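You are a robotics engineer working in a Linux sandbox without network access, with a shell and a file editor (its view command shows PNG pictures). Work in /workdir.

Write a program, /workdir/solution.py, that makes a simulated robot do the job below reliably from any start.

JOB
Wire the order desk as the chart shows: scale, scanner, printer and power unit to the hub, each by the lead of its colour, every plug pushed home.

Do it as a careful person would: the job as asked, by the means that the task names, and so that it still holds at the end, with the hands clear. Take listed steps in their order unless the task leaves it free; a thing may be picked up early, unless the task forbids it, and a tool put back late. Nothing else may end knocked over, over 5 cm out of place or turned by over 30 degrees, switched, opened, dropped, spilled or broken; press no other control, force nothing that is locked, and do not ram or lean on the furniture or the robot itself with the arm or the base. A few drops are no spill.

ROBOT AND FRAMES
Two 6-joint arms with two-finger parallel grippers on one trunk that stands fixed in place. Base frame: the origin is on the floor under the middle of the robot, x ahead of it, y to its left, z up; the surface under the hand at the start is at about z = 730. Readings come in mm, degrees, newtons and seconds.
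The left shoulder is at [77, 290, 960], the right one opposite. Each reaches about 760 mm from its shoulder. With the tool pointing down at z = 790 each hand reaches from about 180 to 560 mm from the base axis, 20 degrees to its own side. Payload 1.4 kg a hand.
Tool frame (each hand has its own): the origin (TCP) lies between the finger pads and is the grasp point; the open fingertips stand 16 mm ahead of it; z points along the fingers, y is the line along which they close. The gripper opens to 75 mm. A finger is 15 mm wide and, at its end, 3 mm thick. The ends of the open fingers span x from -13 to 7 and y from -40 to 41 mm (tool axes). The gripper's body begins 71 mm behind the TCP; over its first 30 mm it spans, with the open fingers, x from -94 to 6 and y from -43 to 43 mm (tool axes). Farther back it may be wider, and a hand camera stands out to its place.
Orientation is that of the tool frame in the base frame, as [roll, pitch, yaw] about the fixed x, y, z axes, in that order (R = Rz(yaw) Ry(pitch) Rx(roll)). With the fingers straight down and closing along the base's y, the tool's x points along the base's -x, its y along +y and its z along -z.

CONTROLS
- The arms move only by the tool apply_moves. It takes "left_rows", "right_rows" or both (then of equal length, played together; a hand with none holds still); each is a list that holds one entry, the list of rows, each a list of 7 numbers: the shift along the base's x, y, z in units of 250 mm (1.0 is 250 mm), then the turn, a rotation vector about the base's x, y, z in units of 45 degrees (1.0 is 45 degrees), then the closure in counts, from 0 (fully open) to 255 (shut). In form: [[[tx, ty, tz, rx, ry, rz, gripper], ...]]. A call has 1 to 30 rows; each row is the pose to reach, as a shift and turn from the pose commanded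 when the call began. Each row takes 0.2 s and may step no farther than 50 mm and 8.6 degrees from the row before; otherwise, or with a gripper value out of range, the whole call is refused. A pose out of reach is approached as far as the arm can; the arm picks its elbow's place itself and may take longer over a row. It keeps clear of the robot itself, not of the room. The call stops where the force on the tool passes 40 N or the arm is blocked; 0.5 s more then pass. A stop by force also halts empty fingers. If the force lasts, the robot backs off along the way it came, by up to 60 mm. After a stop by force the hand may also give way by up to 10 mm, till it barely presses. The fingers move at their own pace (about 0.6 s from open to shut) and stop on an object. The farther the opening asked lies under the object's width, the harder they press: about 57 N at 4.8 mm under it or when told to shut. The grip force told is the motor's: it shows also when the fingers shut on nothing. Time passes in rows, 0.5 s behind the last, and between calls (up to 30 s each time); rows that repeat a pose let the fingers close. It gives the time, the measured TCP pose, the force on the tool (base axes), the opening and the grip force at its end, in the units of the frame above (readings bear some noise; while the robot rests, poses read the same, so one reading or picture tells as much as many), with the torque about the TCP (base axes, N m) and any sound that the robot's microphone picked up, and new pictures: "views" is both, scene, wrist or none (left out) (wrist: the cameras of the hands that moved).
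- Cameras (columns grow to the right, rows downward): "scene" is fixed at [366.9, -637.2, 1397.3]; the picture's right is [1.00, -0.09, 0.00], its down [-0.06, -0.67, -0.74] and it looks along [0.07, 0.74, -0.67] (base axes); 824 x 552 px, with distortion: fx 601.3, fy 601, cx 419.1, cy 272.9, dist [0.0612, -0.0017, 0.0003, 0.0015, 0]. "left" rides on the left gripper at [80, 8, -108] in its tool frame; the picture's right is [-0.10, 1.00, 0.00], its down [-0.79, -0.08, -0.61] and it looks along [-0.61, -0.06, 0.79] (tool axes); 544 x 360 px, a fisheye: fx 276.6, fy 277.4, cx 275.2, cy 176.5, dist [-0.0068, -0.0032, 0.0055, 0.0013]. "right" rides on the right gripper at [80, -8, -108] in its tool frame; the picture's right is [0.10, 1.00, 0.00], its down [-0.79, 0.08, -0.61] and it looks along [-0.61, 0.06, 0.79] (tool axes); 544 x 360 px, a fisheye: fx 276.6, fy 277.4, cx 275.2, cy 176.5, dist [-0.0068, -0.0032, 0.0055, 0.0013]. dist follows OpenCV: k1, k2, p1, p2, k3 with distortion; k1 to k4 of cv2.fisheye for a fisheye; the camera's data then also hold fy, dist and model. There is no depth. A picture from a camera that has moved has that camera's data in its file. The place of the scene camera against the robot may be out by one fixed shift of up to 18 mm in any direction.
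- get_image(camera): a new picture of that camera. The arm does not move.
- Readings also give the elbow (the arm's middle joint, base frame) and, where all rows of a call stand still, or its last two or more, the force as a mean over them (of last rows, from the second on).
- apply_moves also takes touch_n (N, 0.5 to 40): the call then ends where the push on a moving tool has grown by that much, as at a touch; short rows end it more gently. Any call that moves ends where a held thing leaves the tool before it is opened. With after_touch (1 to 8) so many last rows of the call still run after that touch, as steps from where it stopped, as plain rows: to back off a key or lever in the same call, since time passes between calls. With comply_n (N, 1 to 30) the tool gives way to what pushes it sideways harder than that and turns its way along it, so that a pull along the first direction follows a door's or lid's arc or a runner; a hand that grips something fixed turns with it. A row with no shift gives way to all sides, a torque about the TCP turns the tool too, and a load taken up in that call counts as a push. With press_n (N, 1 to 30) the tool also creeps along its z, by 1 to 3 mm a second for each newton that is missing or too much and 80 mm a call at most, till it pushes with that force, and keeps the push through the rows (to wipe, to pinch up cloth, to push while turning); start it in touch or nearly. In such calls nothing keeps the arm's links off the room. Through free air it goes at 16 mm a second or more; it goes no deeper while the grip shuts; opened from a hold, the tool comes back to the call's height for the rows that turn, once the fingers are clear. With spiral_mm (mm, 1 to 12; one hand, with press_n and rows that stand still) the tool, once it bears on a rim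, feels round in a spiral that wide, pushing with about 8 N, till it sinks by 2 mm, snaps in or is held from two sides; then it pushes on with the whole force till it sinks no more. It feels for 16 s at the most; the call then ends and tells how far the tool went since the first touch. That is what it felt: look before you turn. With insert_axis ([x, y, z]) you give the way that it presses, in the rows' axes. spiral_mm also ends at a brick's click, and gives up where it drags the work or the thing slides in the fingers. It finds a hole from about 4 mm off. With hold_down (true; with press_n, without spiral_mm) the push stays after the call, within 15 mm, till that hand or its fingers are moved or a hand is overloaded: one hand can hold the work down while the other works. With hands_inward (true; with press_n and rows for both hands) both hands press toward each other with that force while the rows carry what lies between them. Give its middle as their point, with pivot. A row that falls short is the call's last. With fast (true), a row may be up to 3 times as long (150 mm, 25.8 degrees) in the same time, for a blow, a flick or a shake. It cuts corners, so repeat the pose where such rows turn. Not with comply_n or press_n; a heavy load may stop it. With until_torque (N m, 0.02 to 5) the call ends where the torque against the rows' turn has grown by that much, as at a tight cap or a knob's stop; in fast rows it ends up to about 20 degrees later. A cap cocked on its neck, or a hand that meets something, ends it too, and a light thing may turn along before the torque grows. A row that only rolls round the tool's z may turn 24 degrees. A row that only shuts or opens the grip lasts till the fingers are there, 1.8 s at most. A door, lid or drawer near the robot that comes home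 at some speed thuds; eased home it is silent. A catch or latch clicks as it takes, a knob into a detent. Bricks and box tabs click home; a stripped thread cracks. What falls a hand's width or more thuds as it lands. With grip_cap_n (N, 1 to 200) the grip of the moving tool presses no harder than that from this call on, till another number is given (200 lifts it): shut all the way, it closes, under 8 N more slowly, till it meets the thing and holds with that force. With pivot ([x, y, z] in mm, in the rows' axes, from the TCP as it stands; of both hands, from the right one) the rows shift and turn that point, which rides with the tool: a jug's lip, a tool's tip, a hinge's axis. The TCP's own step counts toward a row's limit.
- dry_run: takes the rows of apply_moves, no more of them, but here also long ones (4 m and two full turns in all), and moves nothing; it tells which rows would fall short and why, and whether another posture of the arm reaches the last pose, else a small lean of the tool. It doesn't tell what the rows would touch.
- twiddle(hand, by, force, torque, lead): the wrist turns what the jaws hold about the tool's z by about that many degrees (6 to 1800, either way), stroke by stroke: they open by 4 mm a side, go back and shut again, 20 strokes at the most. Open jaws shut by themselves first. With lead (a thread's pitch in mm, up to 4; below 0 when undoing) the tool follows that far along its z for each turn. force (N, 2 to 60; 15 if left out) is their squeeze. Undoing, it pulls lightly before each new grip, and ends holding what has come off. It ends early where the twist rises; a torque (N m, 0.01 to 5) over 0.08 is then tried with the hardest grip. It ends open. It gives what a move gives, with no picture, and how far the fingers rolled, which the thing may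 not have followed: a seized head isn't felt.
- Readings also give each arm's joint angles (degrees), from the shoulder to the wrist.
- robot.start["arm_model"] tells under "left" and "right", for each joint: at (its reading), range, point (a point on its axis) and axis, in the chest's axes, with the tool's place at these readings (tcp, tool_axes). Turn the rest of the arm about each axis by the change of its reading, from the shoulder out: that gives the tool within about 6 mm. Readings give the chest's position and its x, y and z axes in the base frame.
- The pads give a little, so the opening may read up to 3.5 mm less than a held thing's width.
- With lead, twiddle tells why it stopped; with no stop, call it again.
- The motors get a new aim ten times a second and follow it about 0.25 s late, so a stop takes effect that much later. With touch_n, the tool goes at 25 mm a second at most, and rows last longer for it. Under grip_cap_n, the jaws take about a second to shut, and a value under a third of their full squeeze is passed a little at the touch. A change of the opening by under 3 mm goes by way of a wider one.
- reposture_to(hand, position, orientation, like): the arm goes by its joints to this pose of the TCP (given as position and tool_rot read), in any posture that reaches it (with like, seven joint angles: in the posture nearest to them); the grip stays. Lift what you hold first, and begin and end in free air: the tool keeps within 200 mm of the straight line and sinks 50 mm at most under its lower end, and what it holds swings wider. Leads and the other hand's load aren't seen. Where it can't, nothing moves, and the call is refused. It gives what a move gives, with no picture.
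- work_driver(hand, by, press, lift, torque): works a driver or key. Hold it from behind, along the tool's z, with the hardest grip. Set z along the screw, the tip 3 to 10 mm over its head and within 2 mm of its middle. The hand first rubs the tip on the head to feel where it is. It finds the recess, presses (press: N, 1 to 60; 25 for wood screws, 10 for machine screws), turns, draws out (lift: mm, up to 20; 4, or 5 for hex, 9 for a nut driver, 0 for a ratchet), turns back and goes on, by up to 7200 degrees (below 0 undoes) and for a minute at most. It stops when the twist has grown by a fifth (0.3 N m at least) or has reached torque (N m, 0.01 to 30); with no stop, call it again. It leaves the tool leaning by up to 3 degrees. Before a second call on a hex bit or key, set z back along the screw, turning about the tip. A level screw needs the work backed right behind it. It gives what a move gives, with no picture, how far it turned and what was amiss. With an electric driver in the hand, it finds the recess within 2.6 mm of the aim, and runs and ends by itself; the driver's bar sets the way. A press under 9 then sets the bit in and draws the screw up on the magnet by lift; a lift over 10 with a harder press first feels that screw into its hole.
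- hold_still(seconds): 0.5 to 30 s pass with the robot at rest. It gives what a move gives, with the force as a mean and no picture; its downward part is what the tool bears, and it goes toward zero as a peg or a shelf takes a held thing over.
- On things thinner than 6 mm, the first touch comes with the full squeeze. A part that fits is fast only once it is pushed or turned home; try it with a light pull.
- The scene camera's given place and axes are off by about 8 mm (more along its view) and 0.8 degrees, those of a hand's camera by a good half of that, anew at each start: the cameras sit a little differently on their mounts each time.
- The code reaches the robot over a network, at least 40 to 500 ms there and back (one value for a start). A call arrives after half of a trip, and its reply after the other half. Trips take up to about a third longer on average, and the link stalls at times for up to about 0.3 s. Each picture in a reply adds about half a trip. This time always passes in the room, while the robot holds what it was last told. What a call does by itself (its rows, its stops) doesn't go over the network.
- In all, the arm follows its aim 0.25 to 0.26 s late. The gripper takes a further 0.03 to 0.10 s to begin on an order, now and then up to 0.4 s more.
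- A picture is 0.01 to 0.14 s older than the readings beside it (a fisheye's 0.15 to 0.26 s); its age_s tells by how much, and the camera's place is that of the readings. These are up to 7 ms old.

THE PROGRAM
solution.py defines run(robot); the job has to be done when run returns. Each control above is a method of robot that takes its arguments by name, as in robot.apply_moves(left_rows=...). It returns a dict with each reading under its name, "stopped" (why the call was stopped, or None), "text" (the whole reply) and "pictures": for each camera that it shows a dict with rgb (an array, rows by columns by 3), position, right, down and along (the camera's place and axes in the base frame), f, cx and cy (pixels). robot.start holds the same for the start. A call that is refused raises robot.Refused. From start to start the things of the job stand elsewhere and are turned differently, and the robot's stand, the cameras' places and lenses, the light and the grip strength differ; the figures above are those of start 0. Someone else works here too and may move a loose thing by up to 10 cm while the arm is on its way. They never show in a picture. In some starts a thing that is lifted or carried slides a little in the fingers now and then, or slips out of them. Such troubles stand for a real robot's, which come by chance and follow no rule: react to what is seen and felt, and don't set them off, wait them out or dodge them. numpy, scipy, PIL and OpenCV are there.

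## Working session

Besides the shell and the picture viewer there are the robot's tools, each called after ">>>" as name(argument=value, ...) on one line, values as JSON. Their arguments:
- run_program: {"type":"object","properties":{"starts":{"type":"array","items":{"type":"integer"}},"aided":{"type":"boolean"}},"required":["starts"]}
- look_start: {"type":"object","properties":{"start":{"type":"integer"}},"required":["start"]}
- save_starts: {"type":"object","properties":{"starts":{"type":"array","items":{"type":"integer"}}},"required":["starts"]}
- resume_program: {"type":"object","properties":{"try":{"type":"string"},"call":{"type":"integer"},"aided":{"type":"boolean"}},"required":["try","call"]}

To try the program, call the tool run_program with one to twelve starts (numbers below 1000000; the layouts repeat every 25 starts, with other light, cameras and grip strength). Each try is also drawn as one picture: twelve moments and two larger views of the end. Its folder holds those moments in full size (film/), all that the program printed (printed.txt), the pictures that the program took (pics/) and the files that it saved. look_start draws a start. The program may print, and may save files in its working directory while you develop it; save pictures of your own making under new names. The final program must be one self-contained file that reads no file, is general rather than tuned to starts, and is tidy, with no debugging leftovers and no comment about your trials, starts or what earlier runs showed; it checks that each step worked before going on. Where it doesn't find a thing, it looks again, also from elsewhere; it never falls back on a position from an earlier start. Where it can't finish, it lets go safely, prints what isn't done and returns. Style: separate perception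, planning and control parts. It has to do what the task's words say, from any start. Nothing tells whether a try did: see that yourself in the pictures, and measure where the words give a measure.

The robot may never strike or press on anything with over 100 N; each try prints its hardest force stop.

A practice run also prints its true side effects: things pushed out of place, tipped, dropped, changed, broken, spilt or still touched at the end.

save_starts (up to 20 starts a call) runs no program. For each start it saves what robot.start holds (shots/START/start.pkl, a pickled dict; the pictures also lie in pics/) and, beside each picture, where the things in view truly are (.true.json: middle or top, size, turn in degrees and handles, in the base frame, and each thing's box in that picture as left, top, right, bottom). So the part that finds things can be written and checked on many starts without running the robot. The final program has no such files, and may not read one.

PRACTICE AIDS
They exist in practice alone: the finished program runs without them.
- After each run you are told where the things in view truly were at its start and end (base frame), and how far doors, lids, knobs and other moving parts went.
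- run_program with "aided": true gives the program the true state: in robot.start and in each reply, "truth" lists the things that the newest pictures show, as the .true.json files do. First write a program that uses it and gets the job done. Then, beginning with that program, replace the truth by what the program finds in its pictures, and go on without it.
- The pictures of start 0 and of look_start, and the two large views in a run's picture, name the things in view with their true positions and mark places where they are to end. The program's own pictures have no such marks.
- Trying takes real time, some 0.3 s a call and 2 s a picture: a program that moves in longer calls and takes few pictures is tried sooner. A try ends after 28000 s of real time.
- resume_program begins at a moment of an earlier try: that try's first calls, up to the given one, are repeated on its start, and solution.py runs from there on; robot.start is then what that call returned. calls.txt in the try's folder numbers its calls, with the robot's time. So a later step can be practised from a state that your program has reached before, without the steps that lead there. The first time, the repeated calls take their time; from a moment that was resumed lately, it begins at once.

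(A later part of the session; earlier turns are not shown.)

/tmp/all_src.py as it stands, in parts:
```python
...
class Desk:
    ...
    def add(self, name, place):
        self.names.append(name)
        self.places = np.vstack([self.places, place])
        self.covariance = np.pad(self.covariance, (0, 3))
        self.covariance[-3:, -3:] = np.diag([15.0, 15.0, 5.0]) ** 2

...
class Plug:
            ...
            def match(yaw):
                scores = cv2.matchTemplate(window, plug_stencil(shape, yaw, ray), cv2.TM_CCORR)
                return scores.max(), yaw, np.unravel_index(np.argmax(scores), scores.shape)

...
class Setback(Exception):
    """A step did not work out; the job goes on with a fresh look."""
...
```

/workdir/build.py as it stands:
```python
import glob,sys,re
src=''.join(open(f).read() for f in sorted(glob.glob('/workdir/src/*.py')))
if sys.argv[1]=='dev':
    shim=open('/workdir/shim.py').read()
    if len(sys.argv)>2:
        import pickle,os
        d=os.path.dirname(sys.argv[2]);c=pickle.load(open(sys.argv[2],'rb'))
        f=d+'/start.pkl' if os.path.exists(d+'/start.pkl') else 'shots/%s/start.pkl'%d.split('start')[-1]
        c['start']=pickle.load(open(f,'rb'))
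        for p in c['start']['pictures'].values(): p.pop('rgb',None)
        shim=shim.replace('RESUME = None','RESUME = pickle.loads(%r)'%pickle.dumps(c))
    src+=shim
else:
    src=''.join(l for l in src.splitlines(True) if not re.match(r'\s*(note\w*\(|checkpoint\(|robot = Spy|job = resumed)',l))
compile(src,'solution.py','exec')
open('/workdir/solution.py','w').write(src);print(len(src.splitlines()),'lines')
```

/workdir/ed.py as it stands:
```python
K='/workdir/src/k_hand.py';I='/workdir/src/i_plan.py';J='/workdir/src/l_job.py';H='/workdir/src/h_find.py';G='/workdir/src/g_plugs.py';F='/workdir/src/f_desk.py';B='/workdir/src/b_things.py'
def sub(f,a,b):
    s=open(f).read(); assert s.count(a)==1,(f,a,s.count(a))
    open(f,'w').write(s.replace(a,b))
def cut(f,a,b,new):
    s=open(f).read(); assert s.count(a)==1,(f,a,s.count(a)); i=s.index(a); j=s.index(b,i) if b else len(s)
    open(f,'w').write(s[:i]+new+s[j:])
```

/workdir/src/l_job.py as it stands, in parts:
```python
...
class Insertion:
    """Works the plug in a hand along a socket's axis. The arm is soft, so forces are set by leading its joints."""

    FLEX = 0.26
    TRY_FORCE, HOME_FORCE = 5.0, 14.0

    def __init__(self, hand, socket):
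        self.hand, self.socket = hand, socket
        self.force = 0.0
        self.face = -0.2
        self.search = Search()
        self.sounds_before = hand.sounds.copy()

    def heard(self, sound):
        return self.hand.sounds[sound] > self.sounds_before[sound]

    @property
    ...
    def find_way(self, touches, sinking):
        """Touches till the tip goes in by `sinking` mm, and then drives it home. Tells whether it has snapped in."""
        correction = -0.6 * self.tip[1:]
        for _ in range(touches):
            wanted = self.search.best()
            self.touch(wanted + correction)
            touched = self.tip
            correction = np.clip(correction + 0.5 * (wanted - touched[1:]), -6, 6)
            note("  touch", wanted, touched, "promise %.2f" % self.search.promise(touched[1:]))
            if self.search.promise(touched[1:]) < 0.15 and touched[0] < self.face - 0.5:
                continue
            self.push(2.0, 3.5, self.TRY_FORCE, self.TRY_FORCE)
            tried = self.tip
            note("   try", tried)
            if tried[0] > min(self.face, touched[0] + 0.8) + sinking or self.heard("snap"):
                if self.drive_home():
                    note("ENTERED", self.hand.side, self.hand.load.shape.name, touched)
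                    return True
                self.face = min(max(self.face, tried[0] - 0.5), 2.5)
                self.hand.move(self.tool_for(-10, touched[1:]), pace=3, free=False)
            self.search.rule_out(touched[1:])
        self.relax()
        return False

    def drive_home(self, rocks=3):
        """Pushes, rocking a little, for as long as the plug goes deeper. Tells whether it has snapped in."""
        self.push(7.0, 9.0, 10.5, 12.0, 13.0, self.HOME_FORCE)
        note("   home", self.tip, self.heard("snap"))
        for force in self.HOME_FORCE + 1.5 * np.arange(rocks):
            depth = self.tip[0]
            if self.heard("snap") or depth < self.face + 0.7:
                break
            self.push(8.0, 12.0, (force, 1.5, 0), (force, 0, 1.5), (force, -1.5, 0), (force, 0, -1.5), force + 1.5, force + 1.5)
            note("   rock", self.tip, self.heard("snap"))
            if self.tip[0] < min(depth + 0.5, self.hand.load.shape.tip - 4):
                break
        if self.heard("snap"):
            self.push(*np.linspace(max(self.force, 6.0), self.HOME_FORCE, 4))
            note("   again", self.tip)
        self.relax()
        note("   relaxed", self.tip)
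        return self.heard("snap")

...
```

```bash
cd /workdir && awk '/^STEP #194/,/^STEP #272/' runs/042_start295/log.txt | grep -v "station\|CHECKPOINT" | cut -c1-175 | head -125
```

```text
STEP #194 t=433 real=1511 plug b/pri right tilt 42  cost 1.3 [ 392. -396.  736.] yaw -63   
    #195 t=438 r 12 [386.6, -385.9, 784.3] F [-0.7, -0.5, 0.5] gap 26.6 
   look #196 r {'printer': 12} [ 0.61  4.27  2.14 -2.24  1.73 -4.24]
  sight (0.76, array([  3.81, -10.17,   0.21]), 'yaw -64.3 pitch -0.1 roll -0.3')
    #197 t=440 r 2 [390.2, -396.5, 765.3] F [-1.0, 0.5, 2.1] gap 26.6 
    #198 t=441 r 2 [393.0, -398.4, 756.8] F [-1.0, 0.4, 0.9] gap 26.6 
   look #199 r {'printer': 11} [ 0.6   4.28  2.6  -1.67  3.46 -4.53]
  closer None
    #200 t=443 r 4 [394.5, -400.2, 752.5] F [-2.0, 2.4, 3.9] gap 26.6 
    #201 t=444 r 2 [394.3, -400.3, 752.1] F [-1.0, 3.8, 7.9] gap 26.6 
  down [0.11 1.08 1.66] pitch -0.1
    #202 t=445 r 1 [393.6, -402.0, 752.5] F [-1.8, 1.9, 3.8] gap 14.1 
   look #203 r {'printer': 9} [ 0.55  4.25  2.56 -1.43  4.03 -4.52]
  taken gap 14.1 share 0.69 vs plan [-2.1  0.5 -2.4] [0.  0.4 0.5] vs guess [-1.   0.5 -0. ] [ 0.  -0.5  0.5]
    #204 t=447 r 3 [392.5, -398.0, 770.7] F [-2.4, -1.0, 1.3] gap 13.8 
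    #205 t=451 r 14 [472.0, -325.3, 806.7] F [-0.2, -0.2, 0.0] gap 13.8 
   look #206 r {'hub': 20, 'power': 9, 'printer': 7} [-0.61  2.96  1.84 -1.37  2.17 -7.59]
  load gap 13.8 tight 0.82 [-0.2 -0.  -1.7] [ 0.1  4.8 -0.6] moved 0.6 loose 0.80 [-10.3  -0.1   0.9] [-0.1 -2.  -0.5]
    #207 t=453 r 5 [502.3, -322.8, 790.2] F [0.2, 0.6, 0.5] gap 13.8 
   look #208 r {'hub': 23, 'power': 9, 'printer': 9} [-0.7   2.89  1.61 -1.03  0.8  -8.44]
  load gap 13.8 tight 0.69 [-0.1 -0.  -1. ] [ 0.2  1.3 -0.8] moved 0.6 loose 0.82 [-8.6 -0.2  1.2] [ 0.1  0.1 -0.9]
  before [-9.21 -2.32  1.14] room 7.2
    #209 t=456 r 8 [513.8, -319.4, 790.4] F [-2.5, -0.2, -1.3] gap 13.8 
  touch [0. 0.] [ 1.66  0.72 -0.95] promise 0.65
    #210 t=458 r 4 [522.4, -319.8, 796.1] F [-2.6, -0.8, 0.7] gap 13.8 
   try [9.32 0.22 5.82]
    #211 t=460 r 6 [524.9, -317.9, 797.4] F [-16.5, 0.3, 2.9] gap 13.8 
   home [9.45 2.11 6.78] False
    #212 t=463 r 9 [513.8, -318.9, 787.8] F [0.0, -0.4, -0.6] gap 13.8 ['stopped in row 9 (right hand): the arm was blocked; the commanded pose is now the measured one']
   rock [ 1.08  1.49 -5.06] False
   relaxed [ 1.08  1.49 -5.06]
    #213 t=464 r 4 [513.2, -320.7, 799.0] F [1.1, -0.6, -0.9] gap 13.8 
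    #214 t=467 r 8 [521.1, -317.9, 795.1] F [-3.2, -0.9, 0.9] gap 13.8 
  touch [-0.2  0.4] [9.42 2.13 4.92] promise 0.01
    #215 t=468 r 4 [523.4, -317.3, 796.4] F [-8.7, 0.4, 0.2] gap 13.8 
   try [10.14  2.5   5.35]
    #216 t=471 r 6 [531.0, -317.9, 788.9] F [0.4, 0.0, -2.3] gap 13.8 ['stopped in row 6 (right hand): the arm was blocked (hand on something outside); the commanded pose is n
   home [19.2   1.89 -1.59] False
    #217 t=474 r 9 [532.4, -316.1, 789.3] F [0.2, 0.2, -1.4] gap 13.8 ['stopped in row 9 (right hand): the arm was blocked (hand on something outside); the commanded pose is n
   rock [20.42  3.25 -1.92] False
    #218 t=476 r 9 [540.2, -312.4, 792.9] F [-23.0, 1.3, 3.6] gap 13.8 
   rock [24.26  7.1   2.48] False
    #219 t=479 r 9 [540.0, -309.1, 789.2] F [0.0, 0.7, -1.3] gap 13.8 ['stopped in row 9 (right hand): the arm was blocked (hand on something outside); the commanded pose is n
   rock [28.27 11.17 -2.  ] False
   relaxed [28.27 11.17 -2.  ]
    #220 t=483 r 14 [507.1, -320.9, 800.8] F [1.4, -0.4, -0.8] gap 13.8 
    #221 t=485 r 8 [519.0, -321.0, 791.9] F [-1.1, -0.2, 0.2] gap 13.8 
  touch [-0.2  0.4] [ 6.96 -1.02  1.04] promise 0.66
    #222 t=487 r 4 [530.6, -320.4, 801.0] F [-5.4, -0.2, 0.0] gap 13.8 
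   try [17.71 -0.81 11.38]
    #223 t=489 r 6 [534.1, -318.2, 802.2] F [-22.0, -0.5, 5.2] gap 13.8 
   home [18.66  1.11 11.63] False
    #224 t=492 r 9 [534.7, -319.2, 800.9] F [-22.9, 0.5, 2.7] gap 13.8 
   rock [18.78  0.37 10.21] False
    #225 t=494 r 9 [535.0, -318.3, 800.2] F [-22.3, 0.3, 4.6] gap 13.8 
   rock [18.71  1.03  9.46] False
    #226 t=497 r 9 [523.9, -319.7, 791.4] F [-0.2, -1.0, 0.3] gap 13.8 ['stopped in row 9 (right hand): the arm was blocked; the commanded pose is now the measured one']
   rock [11.24 -0.08 -1.22] False
   relaxed [11.24 -0.08 -1.22]
    #227 t=500 r 8 [512.9, -321.3, 799.3] F [1.3, 1.2, -0.9] gap 13.8 
    #228 t=502 r 8 [526.8, -318.2, 794.5] F [-1.4, 0.2, 0.2] gap 13.8 
  touch [0.2 0.4] [15.37  1.8   5.19] promise 0.00
    #229 t=503 r 4 [532.0, -316.5, 798.9] F [-9.8, -0.5, 1.2] gap 13.8 
   try [19.04  3.13  8.62]
    #230 t=506 r 6 [534.6, -317.3, 797.8] F [-24.8, 0.7, 13.1] gap 13.8 
   home [19.01  2.37  6.79] False
    #231 t=508 r 9 [535.3, -316.5, 796.7] F [-27.3, 1.0, 8.2] gap 13.8 
   rock [19.38  3.08  5.75] False
    #232 t=511 r 9 [536.8, -316.7, 795.1] F [-24.4, 0.0, 6.1] gap 13.8 
   rock [20.56  2.88  4.36] False
    #233 t=514 r 9 [530.9, -318.1, 785.8] F [0.1, 1.0, 0.6] gap 13.8 ['stopped in row 9 (right hand): the arm was blocked; the commanded pose is now the measured one']
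   rock [18.47  1.47 -6.39] False
   relaxed [18.47  1.47 -6.39]
    #234 t=517 r 11 [512.4, -319.5, 803.9] F [1.2, -0.2, -0.6] gap 13.8 
    #235 t=519 r 8 [526.0, -319.4, 793.6] F [-0.6, -0.4, 0.0] gap 13.8 
  touch [0.2 0.4] [14.47  0.44  4.1 ] promise 0.03
    #236 t=520 r 4 [537.9, -318.3, 803.6] F [-7.2, -0.7, -0.5] gap 13.8 
   try [25.11  1.   14.04]
    #237 t=522 r 6 [541.2, -317.4, 802.8] F [-25.0, -0.9, 12.3] gap 13.8 
   home [25.8   1.78 12.29] False
    #238 t=525 r 9 [542.0, -317.6, 800.3] F [-32.8, 0.4, 12.6] gap 13.8 
   rock [26.07  1.5   9.45] False
    #239 t=528 r 9 [542.1, -317.8, 798.7] F [-25.5, 0.0, 7.9] gap 13.8 
   rock [25.78  1.4   7.85] False
    #240 t=531 r 9 [537.6, -318.9, 789.1] F [-0.4, -0.9, 0.2] gap 13.8 ['stopped in row 9 (right hand): the arm was blocked; the commanded pose is now the measured one']
   rock [25.3   0.24 -2.67] False
   relaxed [25.3   0.24 -2.67]
    #241 t=534 r 13 [512.3, -319.2, 803.2] F [2.0, 0.3, 0.0] gap 13.8 
    #242 t=535 r 2 [508.9, -320.4, 796.7] F [-0.3, -0.2, -0.3] gap 13.8 
   look #243 r {'hub': 22, 'power': 9} [-0.69  2.9   1.82 -1.19  1.6  -7.9 ]
  load gap 13.8 tight 0.92 [-0.2  0.  -1.6] [ 0.2  4.1 -0.6] moved 0.5 loose 0.86 [-8.9 -0.1  0.9] [ 0.3 -0.9 -0.6]
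  before [-2.84  1.2   6.27] room 7.4
    #244 t=538 r 8 [519.3, -320.9, 789.3] F [0.1, -0.1, 0.3] gap 13.8 
  touch [0.2 0.4] [ 7.77 -0.03 -0.44] promise 0.92
    #245 t=540 r 4 [541.8, -320.8, 808.7] F [-3.4, -0.8, -0.3] gap 13.8 
   try [29.78 -0.8  21.69]
    #246 t=542 r 6 [546.2, -319.2, 808.6] F [-26.5, -0.1, 9.9] gap 13.8 
   home [31.22  0.34 19.22] False
    #247 t=545 r 9 [546.7, -319.3, 805.1] F [-24.1, -0.1, 8.9] gap 13.8 
   rock [31.29  0.39 15.59] False
    #248 t=547 r 9 [547.2, -319.3, 803.1] F [-24.0, -0.9, 7.2] gap 13.8 
   rock [31.36  0.27 13.47] False
    #249 t=550 r 9 [549.0, -319.3, 802.0] F [-23.5, 0.1, 5.4] gap 13.8 
   rock [32.86  0.31 12.64] False
    #250 t=552 r 6 [543.2, -319.9, 787.5] F [-0.8, -0.8, 0.2] gap 13.8 
   relaxed [31.46 -0.12 -2.92]
    #251 t=556 r 15 [505.8, -320.5, 793.1] F [1.3, 1.0, -0.3] gap 13.8 
    #252 t=558 r 8 [519.2, -319.4, 789.6] F [-1.5, -1.0, 0.0] gap 13.8 
  touch [0.6 1. ] [7.79 1.41 0.05] promise 0.62
    #253 t=559 r 4 [543.9, -317.8, 811.5] F [-2.4, -0.1, -0.5] gap 13.8 
   try [32.09  2.23 24.86]
    #254 t=561 r 6 [548.5, -317.1, 810.5] F [-30.0, 0.0, 14.5] gap 13.8 
   home [33.7   2.91 21.4 ] False
    #255 t=564 r 9 [549.1, -316.7, 807.3] F [-26.8, 0.1, 11.1] gap 13.8 
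   rock [33.72  3.17 17.63] False
    #256 t=566 r 9 [551.1, -317.0, 804.9] F [-22.2, 0.5, 7.4] gap 13.8 
   rock [35.4   2.85 15.44] False
    #257 t=570 r 9 [543.8, -318.0, 794.2] F [-1.1, -0.3, 0.2] gap 13.8 ['stopped in row 9 (right hand): the arm was blocked; the commanded pose is now the measured one']
   rock [31.87  1.96  3.05] False
   relaxed [31.87  1.96  3.05]
    #258 t=573 r 15 [512.1, -319.7, 799.0] F [1.2, -0.2, 0.4] gap 13.8 
    #259 t=576 r 8 [525.3, -320.9, 795.8] F [0.3, 0.1, -0.2] gap 13.8 
  touch [0.4 1.2] [14.17 -0.25  7.38] promise 0.00
    #260 t=577 r 4 [549.5, -320.1, 817.4] F [-2.2, -0.2, 0.2] gap 13.8 
   try [37.65 -0.28 31.01]
```

```bash
cd /workdir && cat > /tmp/s1.py <<'EOF'
import glob,re,numpy as np
def vec(s): return np.array(s.split(),float)
TIP={'r/sca':14,'r/hub':10,'y/hub':10,'y/sca':7,'b/hub':14,'b/pri':14,'w/hub':10,'w/pow':10}
drives=[];loads=[]
for f in sorted(glob.glob('runs/03[0-9]_*/log.txt')+glob.glob('runs/042*/log.txt')):
    port=None;cur=None;steploads=[]
    for l in open(f):
        m=re.match(r'STEP #(\d+).*? (plug|press|move|unplug|draw) (\w/\w+)',l)
        if m: port=m[3];n=m[1];kind=m[2];cur=None;step=dict(out='?',f=f[5:-8],n=n,port=port,drives=0,touches=0)
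        if l.startswith('SETBACK') and port: step['out']=l[8:40].strip()
        if l.startswith('ENTERED'): step['out']='in'
        m=re.match(r'\s+touch \[.*?\] \[(.*?)\]',l)
        if m: touched=vec(m[1]);step['touches']+=1
        m=re.match(r'\s+try \[(.*?)\]',l)
        if m: tried=vec(m[1])
        m=re.match(r'\s+(home|rock) \[(.*?)\] (\w+)',l)
        if m and kind=='plug':
            if m[1]=='home': cur=dict(step=step,touched=touched,tried=tried,seq=[],ok=False);drives.append(cur);step['drives']+=1
            cur['seq'].append((vec(m[2]),m[3]=='True'));cur['ok']|=m[3]=='True'
        m=re.match(r'\s+load gap [\d.]+ tight ([\d.]+) \[.*?\] \[.*?\] moved ([\d.]+) loose ([\d.]+) \[(.*?)\]',l)
        if m: loads.append((step,float(m[1]),float(m[2]),float(m[3]),vec(m[4])))
ok=[d for d in drives if d['ok']];bad=[d for d in drives if not d['ok']]
print(len(ok),len(bad))
pc=lambda a:np.percentile(a,[50,90,99,99.7,100]).round(1)
print('ok: touched depth',pc([d['touched'][0] for d in ok]))
print('ok: lateral change',pc([np.linalg.norm((d['tried']-d['touched'])[1:]) for d in ok]),'dz',pc([(d['tried']-d['touched'])[2] for d in ok]),'lat',pc([np.linalg.norm(d['tried'][1:]) for d in ok]))
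print('ok: tried - tip',pc([d['tried'][0]-TIP[d['step']['port']] for d in ok]))
print('ok: unsnapped depth - tip',pc([p[0]-TIP[d['step']['port']] for d in ok for p,s in d['seq'] if not s]))
print('ok: snapped depth - tip',pc([p[0]-TIP[d['step']['port']] for d in ok for p,s in d['seq'] if s]))
for d in sorted(ok,key=lambda d:-np.linalg.norm((d['tried']-d['touched'])[1:]))[:8]: print('  OK',d['step']['f'],d['step']['n'],d['step']['port'],d['touched'],d['tried'])
seen=set()
for d in bad:
    s=d['step'];k=(s['f'],s['n'])
    if k in seen: continue
    seen.add(k);print('BAD',s['f'],s['n'],s['port'],s['out'][:14],s['drives'],d['touched'].round(1),d['tried'].round(1),[round(float(p[0]),1) for p,_ in d['seq']])
print('loads',len(loads))
for s,t,mv,lo,sh in loads:
    if abs(sh[0])>4 and lo>t-0.06 and not(lo>t+0.15 or t<0.45 or mv>1.3): print('AMB',s['f'],s['n'],s['port'],t,lo,sh,s['out'][:14],s['touches'],s['drives'])
EOF
python /tmp/s1.py | cut -c1-150
```

```text
565 105
ok: touched depth [1.1 2.4 5.  5.6 6. ]
ok: lateral change [1.9 3.  4.2 4.6 5.4] dz [1.6 2.9 4.2 4.6 5.4] lat [1.7 2.8 3.7 4.3 5. ]
ok: tried - tip [-7.  -4.6 -2.3 -1.5  0.4]
ok: unsnapped depth - tip [-3.3 -0.9  1.   2.   3.1]
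ok: snapped depth - tip [0.7 2.4 3.8 5.2 6.5]
  OK 037_start167 196 b/hub [ 1.01  0.95 -0.98] [6.6  0.58 4.38]
  OK 030_start142 275 b/hub [ 1.17  1.88 -0.51] [7.18 2.56 4.29]
  OK 039_start216 167 b/hub [ 0.76 -0.09 -1.95] [5.73 0.32 2.54]
  OK 038_start185 152 b/hub [ 0.91 -2.63 -1.48] [ 5.95 -1.74  2.81]
  OK 036_start133 227 b/pri [ 0.46 -1.32 -1.89] [ 4.92 -0.91  2.33]
  OK 042_start303 168 b/hub [-0.02  0.48 -3.13] [5.2  0.59 1.07]
  OK 036_start162 273 y/hub [ 0.95  1.42 -1.98] [2.91 1.24 2.18]
  OK 039_start210 139 y/hub [ 0.25 -1.13 -2.06] [ 3.81 -2.04  1.83]
BAD 030_start126 129 w/hub in 2 [ 1.2 -0.8 -2.9] [ 1.5 -0.8 -2.2] [-6.1]
BAD 030_start126 192 y/sca in 2 [ 1.6 -0.6 -0.1] [ 2.9 -0.8  1.6] [3.5, -5.3]
BAD 030_start126 218 b/pri in 2 [ 0.4  0.5 -0.5] [2.7 1.6 0.7] [-4.1]
BAD 030_start126 245 b/hub in 2 [-0.2 -1.1 -0.8] [ 3.3 -2.4  2.4] [4.1, 4.2]
BAD 030_start127 197 b/hub in 2 [ 1.3 -1.9 -1.6] [ 2.3 -2.5 -0.1] [2.6, -6.1]
BAD 030_start129 92 r/sca in 3 [0.3 0.4 0.3] [1.3 1.8 1.3] [0.9, 0.9]
BAD 030_start129 191 y/hub in 2 [ 1.2  2.1 -2.1] [ 2.1  2.2 -0.7] [-5.6]
BAD 030_start129 228 y/sca in 2 [ 2.  -0.3 -1.1] [ 2.2 -0.1  0.4] [2.6, -5.7]
BAD 030_start130 23 r/sca in 2 [ 1.   2.  -1.3] [ 1.2  2.4 -0.5] [-5.6]
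BAD 030_start131 229 r/sca in 2 [ 1.8  3.2 -0.5] [1.9 4.1 0.6] [2.0, 2.2]
BAD 030_start132 81 r/hub in 2 [2.  2.5 0.1] [2.9 4.6 0.6] [3.3, 3.4]
BAD 030_start132 214 b/hub the plug does  14 [-2.2 -1.6 -1.8] [ 2.6 -4.   0.4] [3.9, -4.4]
BAD 030_start137 243 y/sca in 3 [ 0.1  2.1 -0.1] [1.4 0.8 2. ] [-6.4]
BAD 030_start142 170 r/hub in 2 [ 0.5  2.1 -1.3] [2.4 2.9 1. ] [2.6, 2.6]
BAD 036_start128 157 b/hub in 2 [1.1 1.3 0.1] [2.6 2.4 1.5] [-4.5]
BAD 036_start128 295 y/hub the plug does  1 [-4.7  1.9 -0.5] [2.  7.7 4.1] [2.6, 2.6]
BAD 036_start133 103 r/sca in 2 [0.9 1.  0.2] [1.2 1.2 1.2] [1.1, 1.2]
BAD 036_start145 381 y/sca in 2 [ 0.8  2.2 -0.7] [3.1 3.9 1.4] [3.3, 3.3, 3.0, 3.0]
BAD 036_start148 183 y/sca in 2 [ 1.4  2.1 -2.5] [ 1.9  2.2 -1.9] [-6.4]
BAD 036_start148 278 y/hub in 2 [ 1.6  1.3 -0.6] [3.1 2.  1.2] [3.5, -4.9]
BAD 036_start151 34 r/sca in 3 [ 1.2 -1.6  2.2] [ 1.7 -1.3  3.4] [1.5, 1.2]
BAD 036_start157 36 r/sca in 5 [0.8 2.1 1.8] [1.3 3.3 1.5] [1.2, 1.0]
BAD 036_start157 159 y/sca in 2 [ 0.2  1.5 -2.5] [ 0.8  2.2 -1.7] [-6.9]
BAD 036_start157 222 r/hub in 2 [ 2.3  1.7 -0.3] [3.3 2.4 0.8] [3.6, 3.4]
BAD 036_start157 368 b/hub in 2 [ 1.   0.5 -0.6] [4.1 2.2 1.2] [4.8, 4.9]
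BAD 036_start162 49 r/sca in 2 [-0.3  0.2 -1.2] [ 1.6  0.4 -1.4] [4.5, 7.6, 8.6, 9.0]
BAD 036_start162 225 y/sca in 2 [ 1.5  1.3 -1.6] [ 1.5  0.9 -0.5] [-6.7]
BAD 037_start167 250 y/hub the plug does  2 [-5.4  1.8 -1.6] [3.  7.6 4.1] [3.6, 3.7]
BAD 037_start167 376 y/sca in 2 [ 1.4 -1.7 -1.8] [ 1.4 -1.4 -0.3] [-6.1]
BAD 037_start170 156 y/sca in 2 [ 0.4  2.1 -0.2] [1.1 3.4 0.6] [0.9, 0.8]
BAD 037_start171 211 b/hub in 2 [ 1.6  1.6 -0.7] [5.  2.2 2.2] [5.3, 5.3]
BAD 037_start173 297 y/hub in 2 [ 1.5  1.7 -0.8] [3.1 2.4 0.8] [2.9, -5.1]
BAD 037_start173 330 y/sca in 2 [ 1.4  1.2 -1.4] [ 2.6  1.  -0.6] [-4.1]
BAD 037_start176 180 y/sca in 2 [ 1.9 -1.4  0.3] [ 4.2 -1.5  2.8] [4.8, 4.9, -3.7]
BAD 037_start178 32 r/hub in 2 [-0.6  2.7 -3.2] [ 1.6  4.1 -1. ] [1.6, -5.1]
BAD 037_start183 266 y/hub in 2 [ 0.7  2.4 -0.7] [2.1 2.5 0.4] [2.3, 2.3]
BAD 037_start183 328 y/sca in 2 [ 1.3  1.2 -0.8] [ 1.7  1.2 -0.6] [-6.6]
BAD 037_start187 243 y/sca in 2 [1.5 1.5 0.7] [2.8 1.1 2.5] [-6.2]
BAD 038_start175 175 y/hub in 2 [0.7 1.2 0.4] [1.8 3.3 2.1] [2.0, 2.0]
BAD 038_start175 259 b/pri in 2 [ 1.5 -2.9 -0.2] [ 2.  -4.2  0.5] [1.8, 1.8]
BAD 038_start177 13 r/sca in 3 [-0.2  0.6 -2.8] [ 1.3  0.4 -1.1] [1.7, 6.9, 8.2, 9.3]
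BAD 038_start177 116 w/hub in 2 [ 0.2  0.2 -3. ] [ 1.3  0.5 -1.4] [-6.8]
BAD 038_start177 179 y/sca in 2 [ 1.3  0.8 -1.6] [ 2.   1.  -0.4] [-5.5]
BAD 038_start180 162 y/hub in 3 [ 0.3  1.3 -1.6] [2.  2.6 0.5] [2.6, -4.5]
BAD 038_start180 221 b/hub in 2 [1.  1.9 0.7] [1.8 2.7 2.1] [-6.2]
BAD 038_start181 294 b/pri in 2 [ 0.7  0.1 -1.9] [ 1.1 -0.4 -1.2] [-5.2]
BAD 038_start184 228 b/pri in 2 [ 1.   2.4 -0.1] [1.3 2.4 1.1] [-6.2]
BAD 038_start188 269 b/hub in 2 [ 1.  -1.8 -1.4] [ 2.7 -1.2  0.8] [3.1, 3.1]
BAD 038_start188 298 b/pri in 3 [ 0.9 -0.8 -0.4] [ 2.4 -0.9  0.8] [3.2, -6.2]
BAD 038_start190 178 b/hub in 2 [ 1.6 -1.6 -0. ] [ 3.5 -2.4  1.6] [3.8, 3.8]
BAD 038_start197 156 b/hub in 2 [ 1.8 -2.2 -0.3] [ 2.7 -3.5  1.1] [2.9, 3.0]
BAD 039_start200 118 y/sca in 2 [ 0.8  0.1 -0.7] [1.4 0.4 1.4] [-6.5]
BAD 039_start201 60 r/hub in 2 [ 0.5 -1.3 -0.7] [ 4.3 -1.8  2.5] [4.2, 4.3]
BAD 039_start201 226 b/hub in 2 [ 1.3 -2.8 -0.1] [ 1.9 -2.9  0.9] [1.9, 1.9]
BAD 039_start207 115 y/sca in 2 [ 0.8  1.2 -2.6] [ 1.   2.1 -2.3] [1.1, -4.9]
BAD 039_start208 108 b/pri in 2 [ 1.9 -2.  -1.7] [ 2.2 -2.3 -1.5] [-6.2]
BAD 039_start210 166 r/sca in 2 [ 0.6  3.1 -0. ] [2.8 3.9 3.1] [3.0, 3.0]
BAD 039_start216 221 b/pri in 2 [0.6 0.  0.4] [ 3.5 -0.   3. ] [3.8, -3.1]
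BAD 039_start217 163 y/hub in 2 [ 1.8  2.9 -1.1] [3.  3.3 1.1] [3.5, 3.6]
BAD 039_start223 260 y/sca in 2 [ 1.5  0.7 -0. ] [1.9 1.5 1.1] [-6.1]
BAD 042_start278 26 r/sca in 3 [0.9 1.  0.1] [1.5 1.3 1.1] [1.7, 1.4]
BAD 042_start278 324 y/hub in 2 [ 1.1  2.8 -2.4] [ 1.3  3.8 -2.3] [1.7, -6.1]
BAD 042_start292 139 y/sca in 2 [ 1.6 -1.8  0.6] [ 2.  -2.1  1.4] [-6.2]
BAD 042_start292 197 r/sca in 2 [ 0.   1.7 -0.7] [1.1 2.  0.8] [1.4, 1.0]
BAD 042_start295 194 b/pri stopped in row 7 [ 1.7  0.7 -1. ] [9.3 0.2 5.8] [9.4, 1.1]
BAD 042_start298 215 y/sca in 2 [ 0.8  1.8 -1.5] [ 1.2  1.7 -0.6] [-7.6]
BAD 042_start298 374 b/pri in 2 [-0.2 -3.  -2.1] [ 1.1 -4.  -1.3] [1.4, 2.0, 1.7]
BAD 042_start300 140 y/sca in 2 [ 0.5 -1.7  0.6] [ 1.8 -1.2  2.2] [-8.0]
BAD 042_start300 168 y/hub in 2 [ 0.5  1.4 -1.1] [2.  2.5 0.2] [1.9, -5.0]
BAD 042_start301 90 y/sca in 2 [ 0.8 -1.4  0.7] [ 1.4 -1.1  1.9] [-5.3]
BAD 042_start303 26 r/sca in 2 [ 0.6  1.  -1. ] [ 1.   1.9 -0.2] [-4.5]
BAD 042_start317 220 y/sca in 2 [ 0.5 -0.8 -1.8] [ 1.2 -0.1 -1.4] [-6.6]
BAD 042_start323 172 w/hub in 2 [ 1.2  3.9 -0.9] [1.7 4.8 0.5] [1.9, 2.0]
BAD 042_start323 394 y/sca in 2 [ 1.5  2.2 -1. ] [3.  1.9 0.1] [-3.6]
BAD 042_start323 510 b/pri in 2 [ 0.8 -3.1 -1.3] [ 1.2 -4.4  0. ] [1.6, 1.5]
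loads 1208
AMB 030_start126 74 r/hub 0.86 0.82 [-5.8  0.1 -3.1] in 1 1
AMB 030_start129 254 b/hub 0.8 0.75 [-6.7  0.  -3.8] in 1 1
AMB 030_start132 214 b/hub 0.82 0.82 [-5.2  0.  -3.8] the plug does  15 14
AMB 030_start132 214 b/hub 0.86 0.82 [-8.9  0.  -3.5] the plug does  15 14
AMB 030_start132 214 b/hub 0.8 0.9 [-6.  -0.  -4.4] the plug does  15 14
AMB 030_start132 370 y/sca 0.72 0.79 [-4.2 -0.1  0.7] in 1 1
AMB 030_start134 13 r/hub 0.78 0.84 [-5.2  0.1 -1.8] in 1 1
AMB 030_start134 155 y/sca 0.67 0.7 [-5.8 -0.1 -3.4] in 1 1
AMB 030_start134 175 b/pri 0.8 0.82 [ 5.4  0.3 -1.6] in 1 1
AMB 030_start137 56 r/hub 0.82 0.83 [-5.  -0.  -2.9] in 1 1
AMB 030_start137 243 y/sca 0.66 0.71 [-6.5 -0.  -3.6] in 7 3
AMB 030_start138 54 r/hub 0.84 0.79 [-7.1  0.1 -2.3] in 2 1
AMB 030_start142 170 r/hub 0.71 0.8 [-4.8  0.  -3.1] in 3 2
AMB 036_start128 23 r/hub 0.75 0.82 [-5.7 -0.  -3.5] in 1 1
AMB 036_start133 53 r/hub 0.73 0.78 [-4.3  0.1  0.7] in 1 1
AMB 036_start136 27 r/hub 0.73 0.8 [-6.8 -0.  -3.3] in 1 1
AMB 036_start136 159 b/pri 0.78 0.77 [-5.  -0.1  0.6] in 1 1
AMB 036_start140 40 r/hub 0.8 0.82 [-4.2 -0.3  0.8] in 1 1
AMB 036_start145 326 r/hub 0.77 0.84 [-7.6 -0.3 -2.9] in 1 1
AMB 036_start146 167 y/hub 0.78 0.78 [-4.3 -0.2  1.1] in 1 1
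AMB 036_start146 218 b/pri 0.69 0.78 [-6.4 -0.2  1.4] in 1 1
AMB 036_start146 243 b/hub 0.84 0.84 [-4.5  0.2  0.9] in 1 1
AMB 036_start146 243 b/hub 0.86 0.86 [-4.9  0.   1.2] in 1 1
AMB 036_start151 168 r/hub 0.8 0.77 [-7.8  0.2 -2.6] in 1 1
AMB 036_start151 195 y/hub 0.73 0.77 [-8.2 -0.1 -2.9] in 1 1
AMB 036_start151 223 y/sca 0.72 0.73 [-5.  -0.3 -3.4] in 1 1
AMB 036_start154 84 r/hub 0.82 0.88 [-5.5  0.3 -3.5] in 1 1
AMB 036_start162 273 y/hub 0.82 0.8 [-5.4  0.  -3.7] in 1 1
AMB 037_start167 250 y/hub 0.95 0.97 [10.7  1.2 -6.2] the plug does  15 2
AMB 037_start167 250 y/hub 0.85 0.9 [ 6.3  0.7 -5.8] the plug does  15 2
AMB 037_start167 250 y/hub 0.88 0.89 [-7.3 -0.6  0.8] the plug does  15 2
AMB 037_start173 381 b/pri 0.9 0.88 [-7.4 -0.   1.1] in 1 1
AMB 037_start178 232 b/pri 0.73 0.78 [ 4.2  0.3 -1.3] in 3 1
AMB 037_start183 108 r/hub 0.78 0.85 [-4.7 -0.2  0.7] in 1 1
AMB 037_start187 80 r/hub 0.73 0.8 [-4.8  0.1 -3.7] in 1 1
AMB 038_start175 89 w/hub 0.62 0.57 [-6.1 -0.4  3.3] in 1 1
AMB 038_start175 120 r/hub 0.88 0.86 [-5.2 -0.1 -3. ] in 1 1
AMB 038_start175 259 b/pri 0.65 0.72 [-6.8  0.3 -4.2] in 2 2
AMB 038_start180 200 y/sca 0.68 0.73 [-5.2 -0.4 -3.1] in 1 1
AMB 038_start181 151 y/sca 0.83 0.83 [-6.6 -0.2  1.3] the plug has s 0 0
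AMB 038_start181 294 b/pri 0.73 0.69 [-6.2 -0.1  0.7] in 2 2
AMB 038_start184 13 r/hub 0.82 0.8 [-7.9  0.  -2.5] the plug has s 0 0
AMB 038_start188 248 y/sca 0.77 0.81 [-4.9  0.  -3.8] in 1 1
AMB 038_start190 126 y/hub 0.79 0.78 [-5.8  0.2  1.2] in 1 1
AMB 038_start190 155 y/sca 0.67 0.66 [-9.  -0.4 -3. ] in 1 1
AMB 038_start190 178 b/hub 0.69 0.76 [-5.9  0.2 -0.2] in 2 2
AMB 038_start191 67 r/hub 0.76 0.82 [-8.   0.2 -3.1] in 1 1
AMB 038_start197 45 r/sca 0.63 0.62 [-5.  -0.8 -2.6] in 1 1
AMB 038_start197 156 b/hub 0.78 0.78 [-6.1 -0.1 -3.8] in 2 2
AMB 038_start199 227 y/sca 0.72 0.72 [-4.9 -0.2  0.3] in 11 1
AMB 039_start200 91 r/hub 0.82 0.82 [-5.4  0.1 -3.7] in 1 1
AMB 039_start201 60 r/hub 0.88 0.88 [-7.6  0.2 -2.8] in 2 2
AMB 039_start203 207 r/hub 0.78 0.8 [-10.8  -0.   -2.2] in 1 1
AMB 039_start207 197 b/pri 0.67 0.76 [-4.3  0.1 -4.5] the plug has s 0 0
AMB 039_start207 233 b/pri 0.72 0.8 [-6.7 -0.  -3.5] in 1 1
AMB 039_start208 52 r/hub 0.69 0.78 [-6.9 -0.2 -2.7] in 1 1
AMB 039_start212 68 r/hub 0.8 0.77 [-4.1 -0.2  0.5] in 1 1
AMB 039_start212 94 b/hub 0.84 0.8 [-6.4 -0.  -3.9] in 1 1
AMB 039_start212 123 y/sca 0.7 0.75 [-7.1 -0.1 -3.4] in 4 1
AMB 039_start216 167 b/hub 0.78 0.73 [-7.3 -0.4 -4.7] in 1 1
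AMB 039_start220 289 b/hub 0.78 0.78 [-5.5  0.1 -3.2] in 1 1
AMB 039_start223 165 r/hub 0.73 0.73 [-6.7  0.  -3. ] in 1 1
AMB 039_start223 383 b/pri 0.71 0.77 [-4.7 -0.2  0.9] in 1 1
AMB 042_start295 194 b/pri 0.82 0.8 [-10.3  -0.1   0.9] stopped in row 8 7
AMB 042_start295 194 b/pri 0.69 0.82 [-8.6 -0.2  1.2] stopped in row 8 7
AMB 042_start298 188 r/hub 0.8 0.78 [-5.2 -0.3  0.4] in 1 1
AMB 042_start300 224 b/pri 0.61 0.65 [-5.   0.  -4.2] in 1 1
AMB 042_start301 60 r/hub 0.84 0.82 [-4.5  0.1 -1.2] in 1 1
AMB 042_start301 60 r/hub 0.69 0.75 [-8.6  0.4 -2.5] in 1 1
AMB 042_start301 148 y/hub 0.75 0.78 [-7.4 -0.3 -3.2] in 1 1
AMB 042_start301 148 y/hub 0.81 0.81 [-8.6 -0.3 -2.9] in 1 1
AMB 042_start301 226 b/hub 0.69 0.73 [-7.   0.1 -3.8] in 1 1
AMB 042_start317 304 b/pri 0.62 0.67 [-5.  -0.4  1. ] in 1 1
AMB 042_start323 423 r/hub 0.69 0.71 [-5.4  0.  -2.2] in 1 1
```

```bash
cd /workdir && cat > /tmp/e3.py <<'EOF'
from ed import *
sub(J,'''                    return True
                self.face = min(max(self.face, tried[0] - 0.5), 2.5)
''','''                    return True
                if tried[0] > self.ASTRAY or np.linalg.norm(tried[1:]) > self.ASTRAY:
                    raise Setback("the plug's tip is not where it was thought to be")
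                self.face = min(max(self.face, tried[0] - 0.5), 2.5)
''')
sub(J,'''    TRY_FORCE, HOME_FORCE = 5.0, 14.0
''','''    TRY_FORCE, HOME_FORCE = 5.0, 14.0

    # A tip that seems this far past a mouth or beside it, and does not go home, would only push the device away.
    ASTRAY = 6.0
''')
sub(J,'''            if self.heard("snap") or depth < self.face + 0.7:
''','''            if self.heard("snap") or not self.face + 0.7 < depth < self.hand.load.shape.tip + 4:
''')
EOF
PYTHONPATH=/workdir python /tmp/e3.py && ls runs/042_start295/*.pkl && grep -n "CHECKPOINT" runs/042_start295/log.txt | sed -n 7,9p
```

```text
runs/042_start295/ck_113.pkl
runs/042_start295/ck_138.pkl
runs/042_start295/ck_166.pkl
runs/042_start295/ck_190.pkl
runs/042_start295/ck_268.pkl
runs/042_start295/ck_282.pkl
runs/042_start295/ck_30.pkl
runs/042_start295/ck_306.pkl
runs/042_start295/ck_329.pkl
runs/042_start295/ck_4.pkl
runs/042_start295/ck_57.pkl
runs/042_start295/ck_83.pkl
runs/042_start295/looks.pkl
runs/042_start295/moments.pkl
runs/042_start295/start.pkl
294:CHECKPOINT 166
339:CHECKPOINT 190
484:CHECKPOINT 268
```

```bash
cd /workdir && python build.py dev runs/042_start295/ck_190.pkl
```

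```text
2760 lines
```

>>> resume_program(try="042_start295", call=190)

```text
start 295: the program ran to its end; ended at 558 s after 86 calls; force stops 0; side effects: none; picture: runs/043_start295/film.png
truly, at the start (base frame, mm): red lead middle [345.0, 21.0, 733.0]; red plug middle [440.0, 11.0, 736.0], turned -118.0 degrees; red plug middle [405.0, -51.0, 735.0], turned -117.0 degrees; yellow lead middle [366.0, 164.0, 732.0]; yellow plug middle [460.0, 256.0, 734.0], turned -88.0 degrees; yellow plug middle [468.0, 80.0, 735.0], turned -88.0 degrees; blue lead middle [333.0, -287.0, 734.0]; blue plug middle [389.0, -409.0, 736.0], turned -114.0 degrees; blue plug middle [460.0, -248.0, 736.0], turned -114.0 degrees; white lead middle [340.0, -201.0, 733.0]; white plug middle [433.0, -192.0, 737.0], turned -63.0 degrees; white plug middle [400.0, -128.0, 736.0], turned -61.0 degrees; slip printer middle [640.0, -358.0, 794.0], turned -87.0 degrees; postal scale middle [623.0, 192.0, 768.0], turned -81.0 degrees
truly, at the end (base frame, mm): red lead middle [436.0, 4.0, 753.0]; red plug middle [523.0, 41.0, 770.0], turned -90.0 degrees; red plug middle [520.0, -31.0, 770.0], turned -90.0 degrees; yellow lead middle [429.0, 15.0, 752.0]; yellow plug middle [528.0, 112.0, 770.0], turned -81.0 degrees; yellow plug middle [521.0, -77.0, 770.0], turned -90.0 degrees; blue lead middle [434.0, -224.0, 750.0]; blue plug middle [535.0, -318.0, 770.0], turned -88.0 degrees; blue plug middle [522.0, -123.0, 770.0], turned -90.0 degrees; white lead middle [435.0, -204.0, 759.0]; white plug middle [521.0, -241.0, 770.0], turned -90.0 degrees; white plug middle [521.0, -169.0, 770.0], turned -90.0 degrees; postal scale middle [623.0, 192.0, 768.0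], turned -81.0 degrees; slip printer middle [640.0, -358.0, 794.0], turned -87.0 degrees
1 setbacks; All eight plugs are home.
```

```bash
cd /workdir; ./dg.sh 043 295 | cut -c1-110; awk '/^STEP/{n++} n==1' runs/043_start295/log.txt | grep -E "load|touch|try|home|rock|SETBACK|before" | cut -c1-140 | head -20; grep -n "ASTRAY" -B1 -A2 src/l_job.py
```

```text
== /workdir/runs/043_start295
#194 t=433 plug b/pri right tilt 42 1.3 (392,-396) yaw -63 
#219 t=475 plug w/pow right tilt 50 1.1 (481,-293) yaw -34 
   => the plug has slid in the fingers
#240 t=504 plug w/pow right tilt 42 0.7 (468,-235) yaw -8 
END t=554 {'snap': 8, 'pop': 0} []
  load gap 13.8 tight 0.78 [-0.1 -0.5 -1.2] [ 0.1  3.  -0.9] moved 0.2 loose 0.70 [-5.8  0.  -4.7] [ 0.1  5.1 -0. ]
  load gap 13.8 tight 0.73 [-0.1 -0.5 -0.3] [-0.  -2.  -1.2] moved 1.2 loose 0.80 [-8.4  0.1 -3.9] [-0.1 10.3  0.4]
  before [-9.86 -2.28  1.6 ] room 8.0
  touch [0. 0.] [ 0.34  0.84 -1.53] promise 0.41
   try [5.7  1.55 1.21]
   home [12.26  1.39  0.11] False
   rock [16.54  2.07  0.01] True
13-    # A tip that seems this far past a mouth or beside it, and does not go home, would only push the device away.
14:    ASTRAY = 6.0
15-
16-    def __init__(self, hand, socket):
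--
82-                    return True
83:                if tried[0] > self.ASTRAY or np.linalg.norm(tried[1:]) > self.ASTRAY:
84-                    raise Setback("the plug's tip is not where it was thought to be")
85-                self.face = min(max(self.face, tried[0] - 0.5), 2.5)
```

```bash
cd /workdir && python build.py final && python /tmp/unused.py; grep -n "note\|open(\|pickle\|Spy\|checkpoint" solution.py; wc -l solution.py; python -c "import ast;ast.parse(open('solution.py').read());print('ok')"; diff final_040.py solution.py; ps aux | grep python | head
```

```text
2625 lines
longest [138, 137, 137, 136, 133, 132, 132, 132, 132, 131, 131, 131] 13
2625 solution.py
ok
1723,1724c1723,1725
<         return 2.0 * same_place + sum(1.5 * (step.kind != "plug") + 0.7 * (old.side == step.side)
<                                       for old in self.history if (old.kind, old.port) == (step.kind, step.port))
---
>         same_kind = [old for old in self.history if (old.kind, old.port) == (step.kind, step.port)]
>         return (max(2.0 * same_place, 7.0 * same_place - 10)
>                 + sum(1.5 * (step.kind != "plug") + 0.7 * (old.side == step.side) for old in same_kind))
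2057a2059,2061
>     # A tip that seems this far past a mouth or beside it, and does not go home, would only push the device away.
>     ASTRAY = 6.0
> 
2121a2126,2127
>                 if tried[0] > self.ASTRAY or np.linalg.norm(tried[1:]) > self.ASTRAY:
>                     raise Setback("the plug's tip is not where it was thought to be")
2133c2139
<             if self.heard("snap") or depth < self.face + 0.7:
---
>             if self.heard("snap") or not self.face + 0.7 < depth < self.hand.load.shape.tip + 4:
2405c2411
<     MOST_STEPS = 45
---
>     MOST_STEPS = 60
agent    15512  0.0  0.0   4320  2652 ?        S    07:43   0:00 grep python
```

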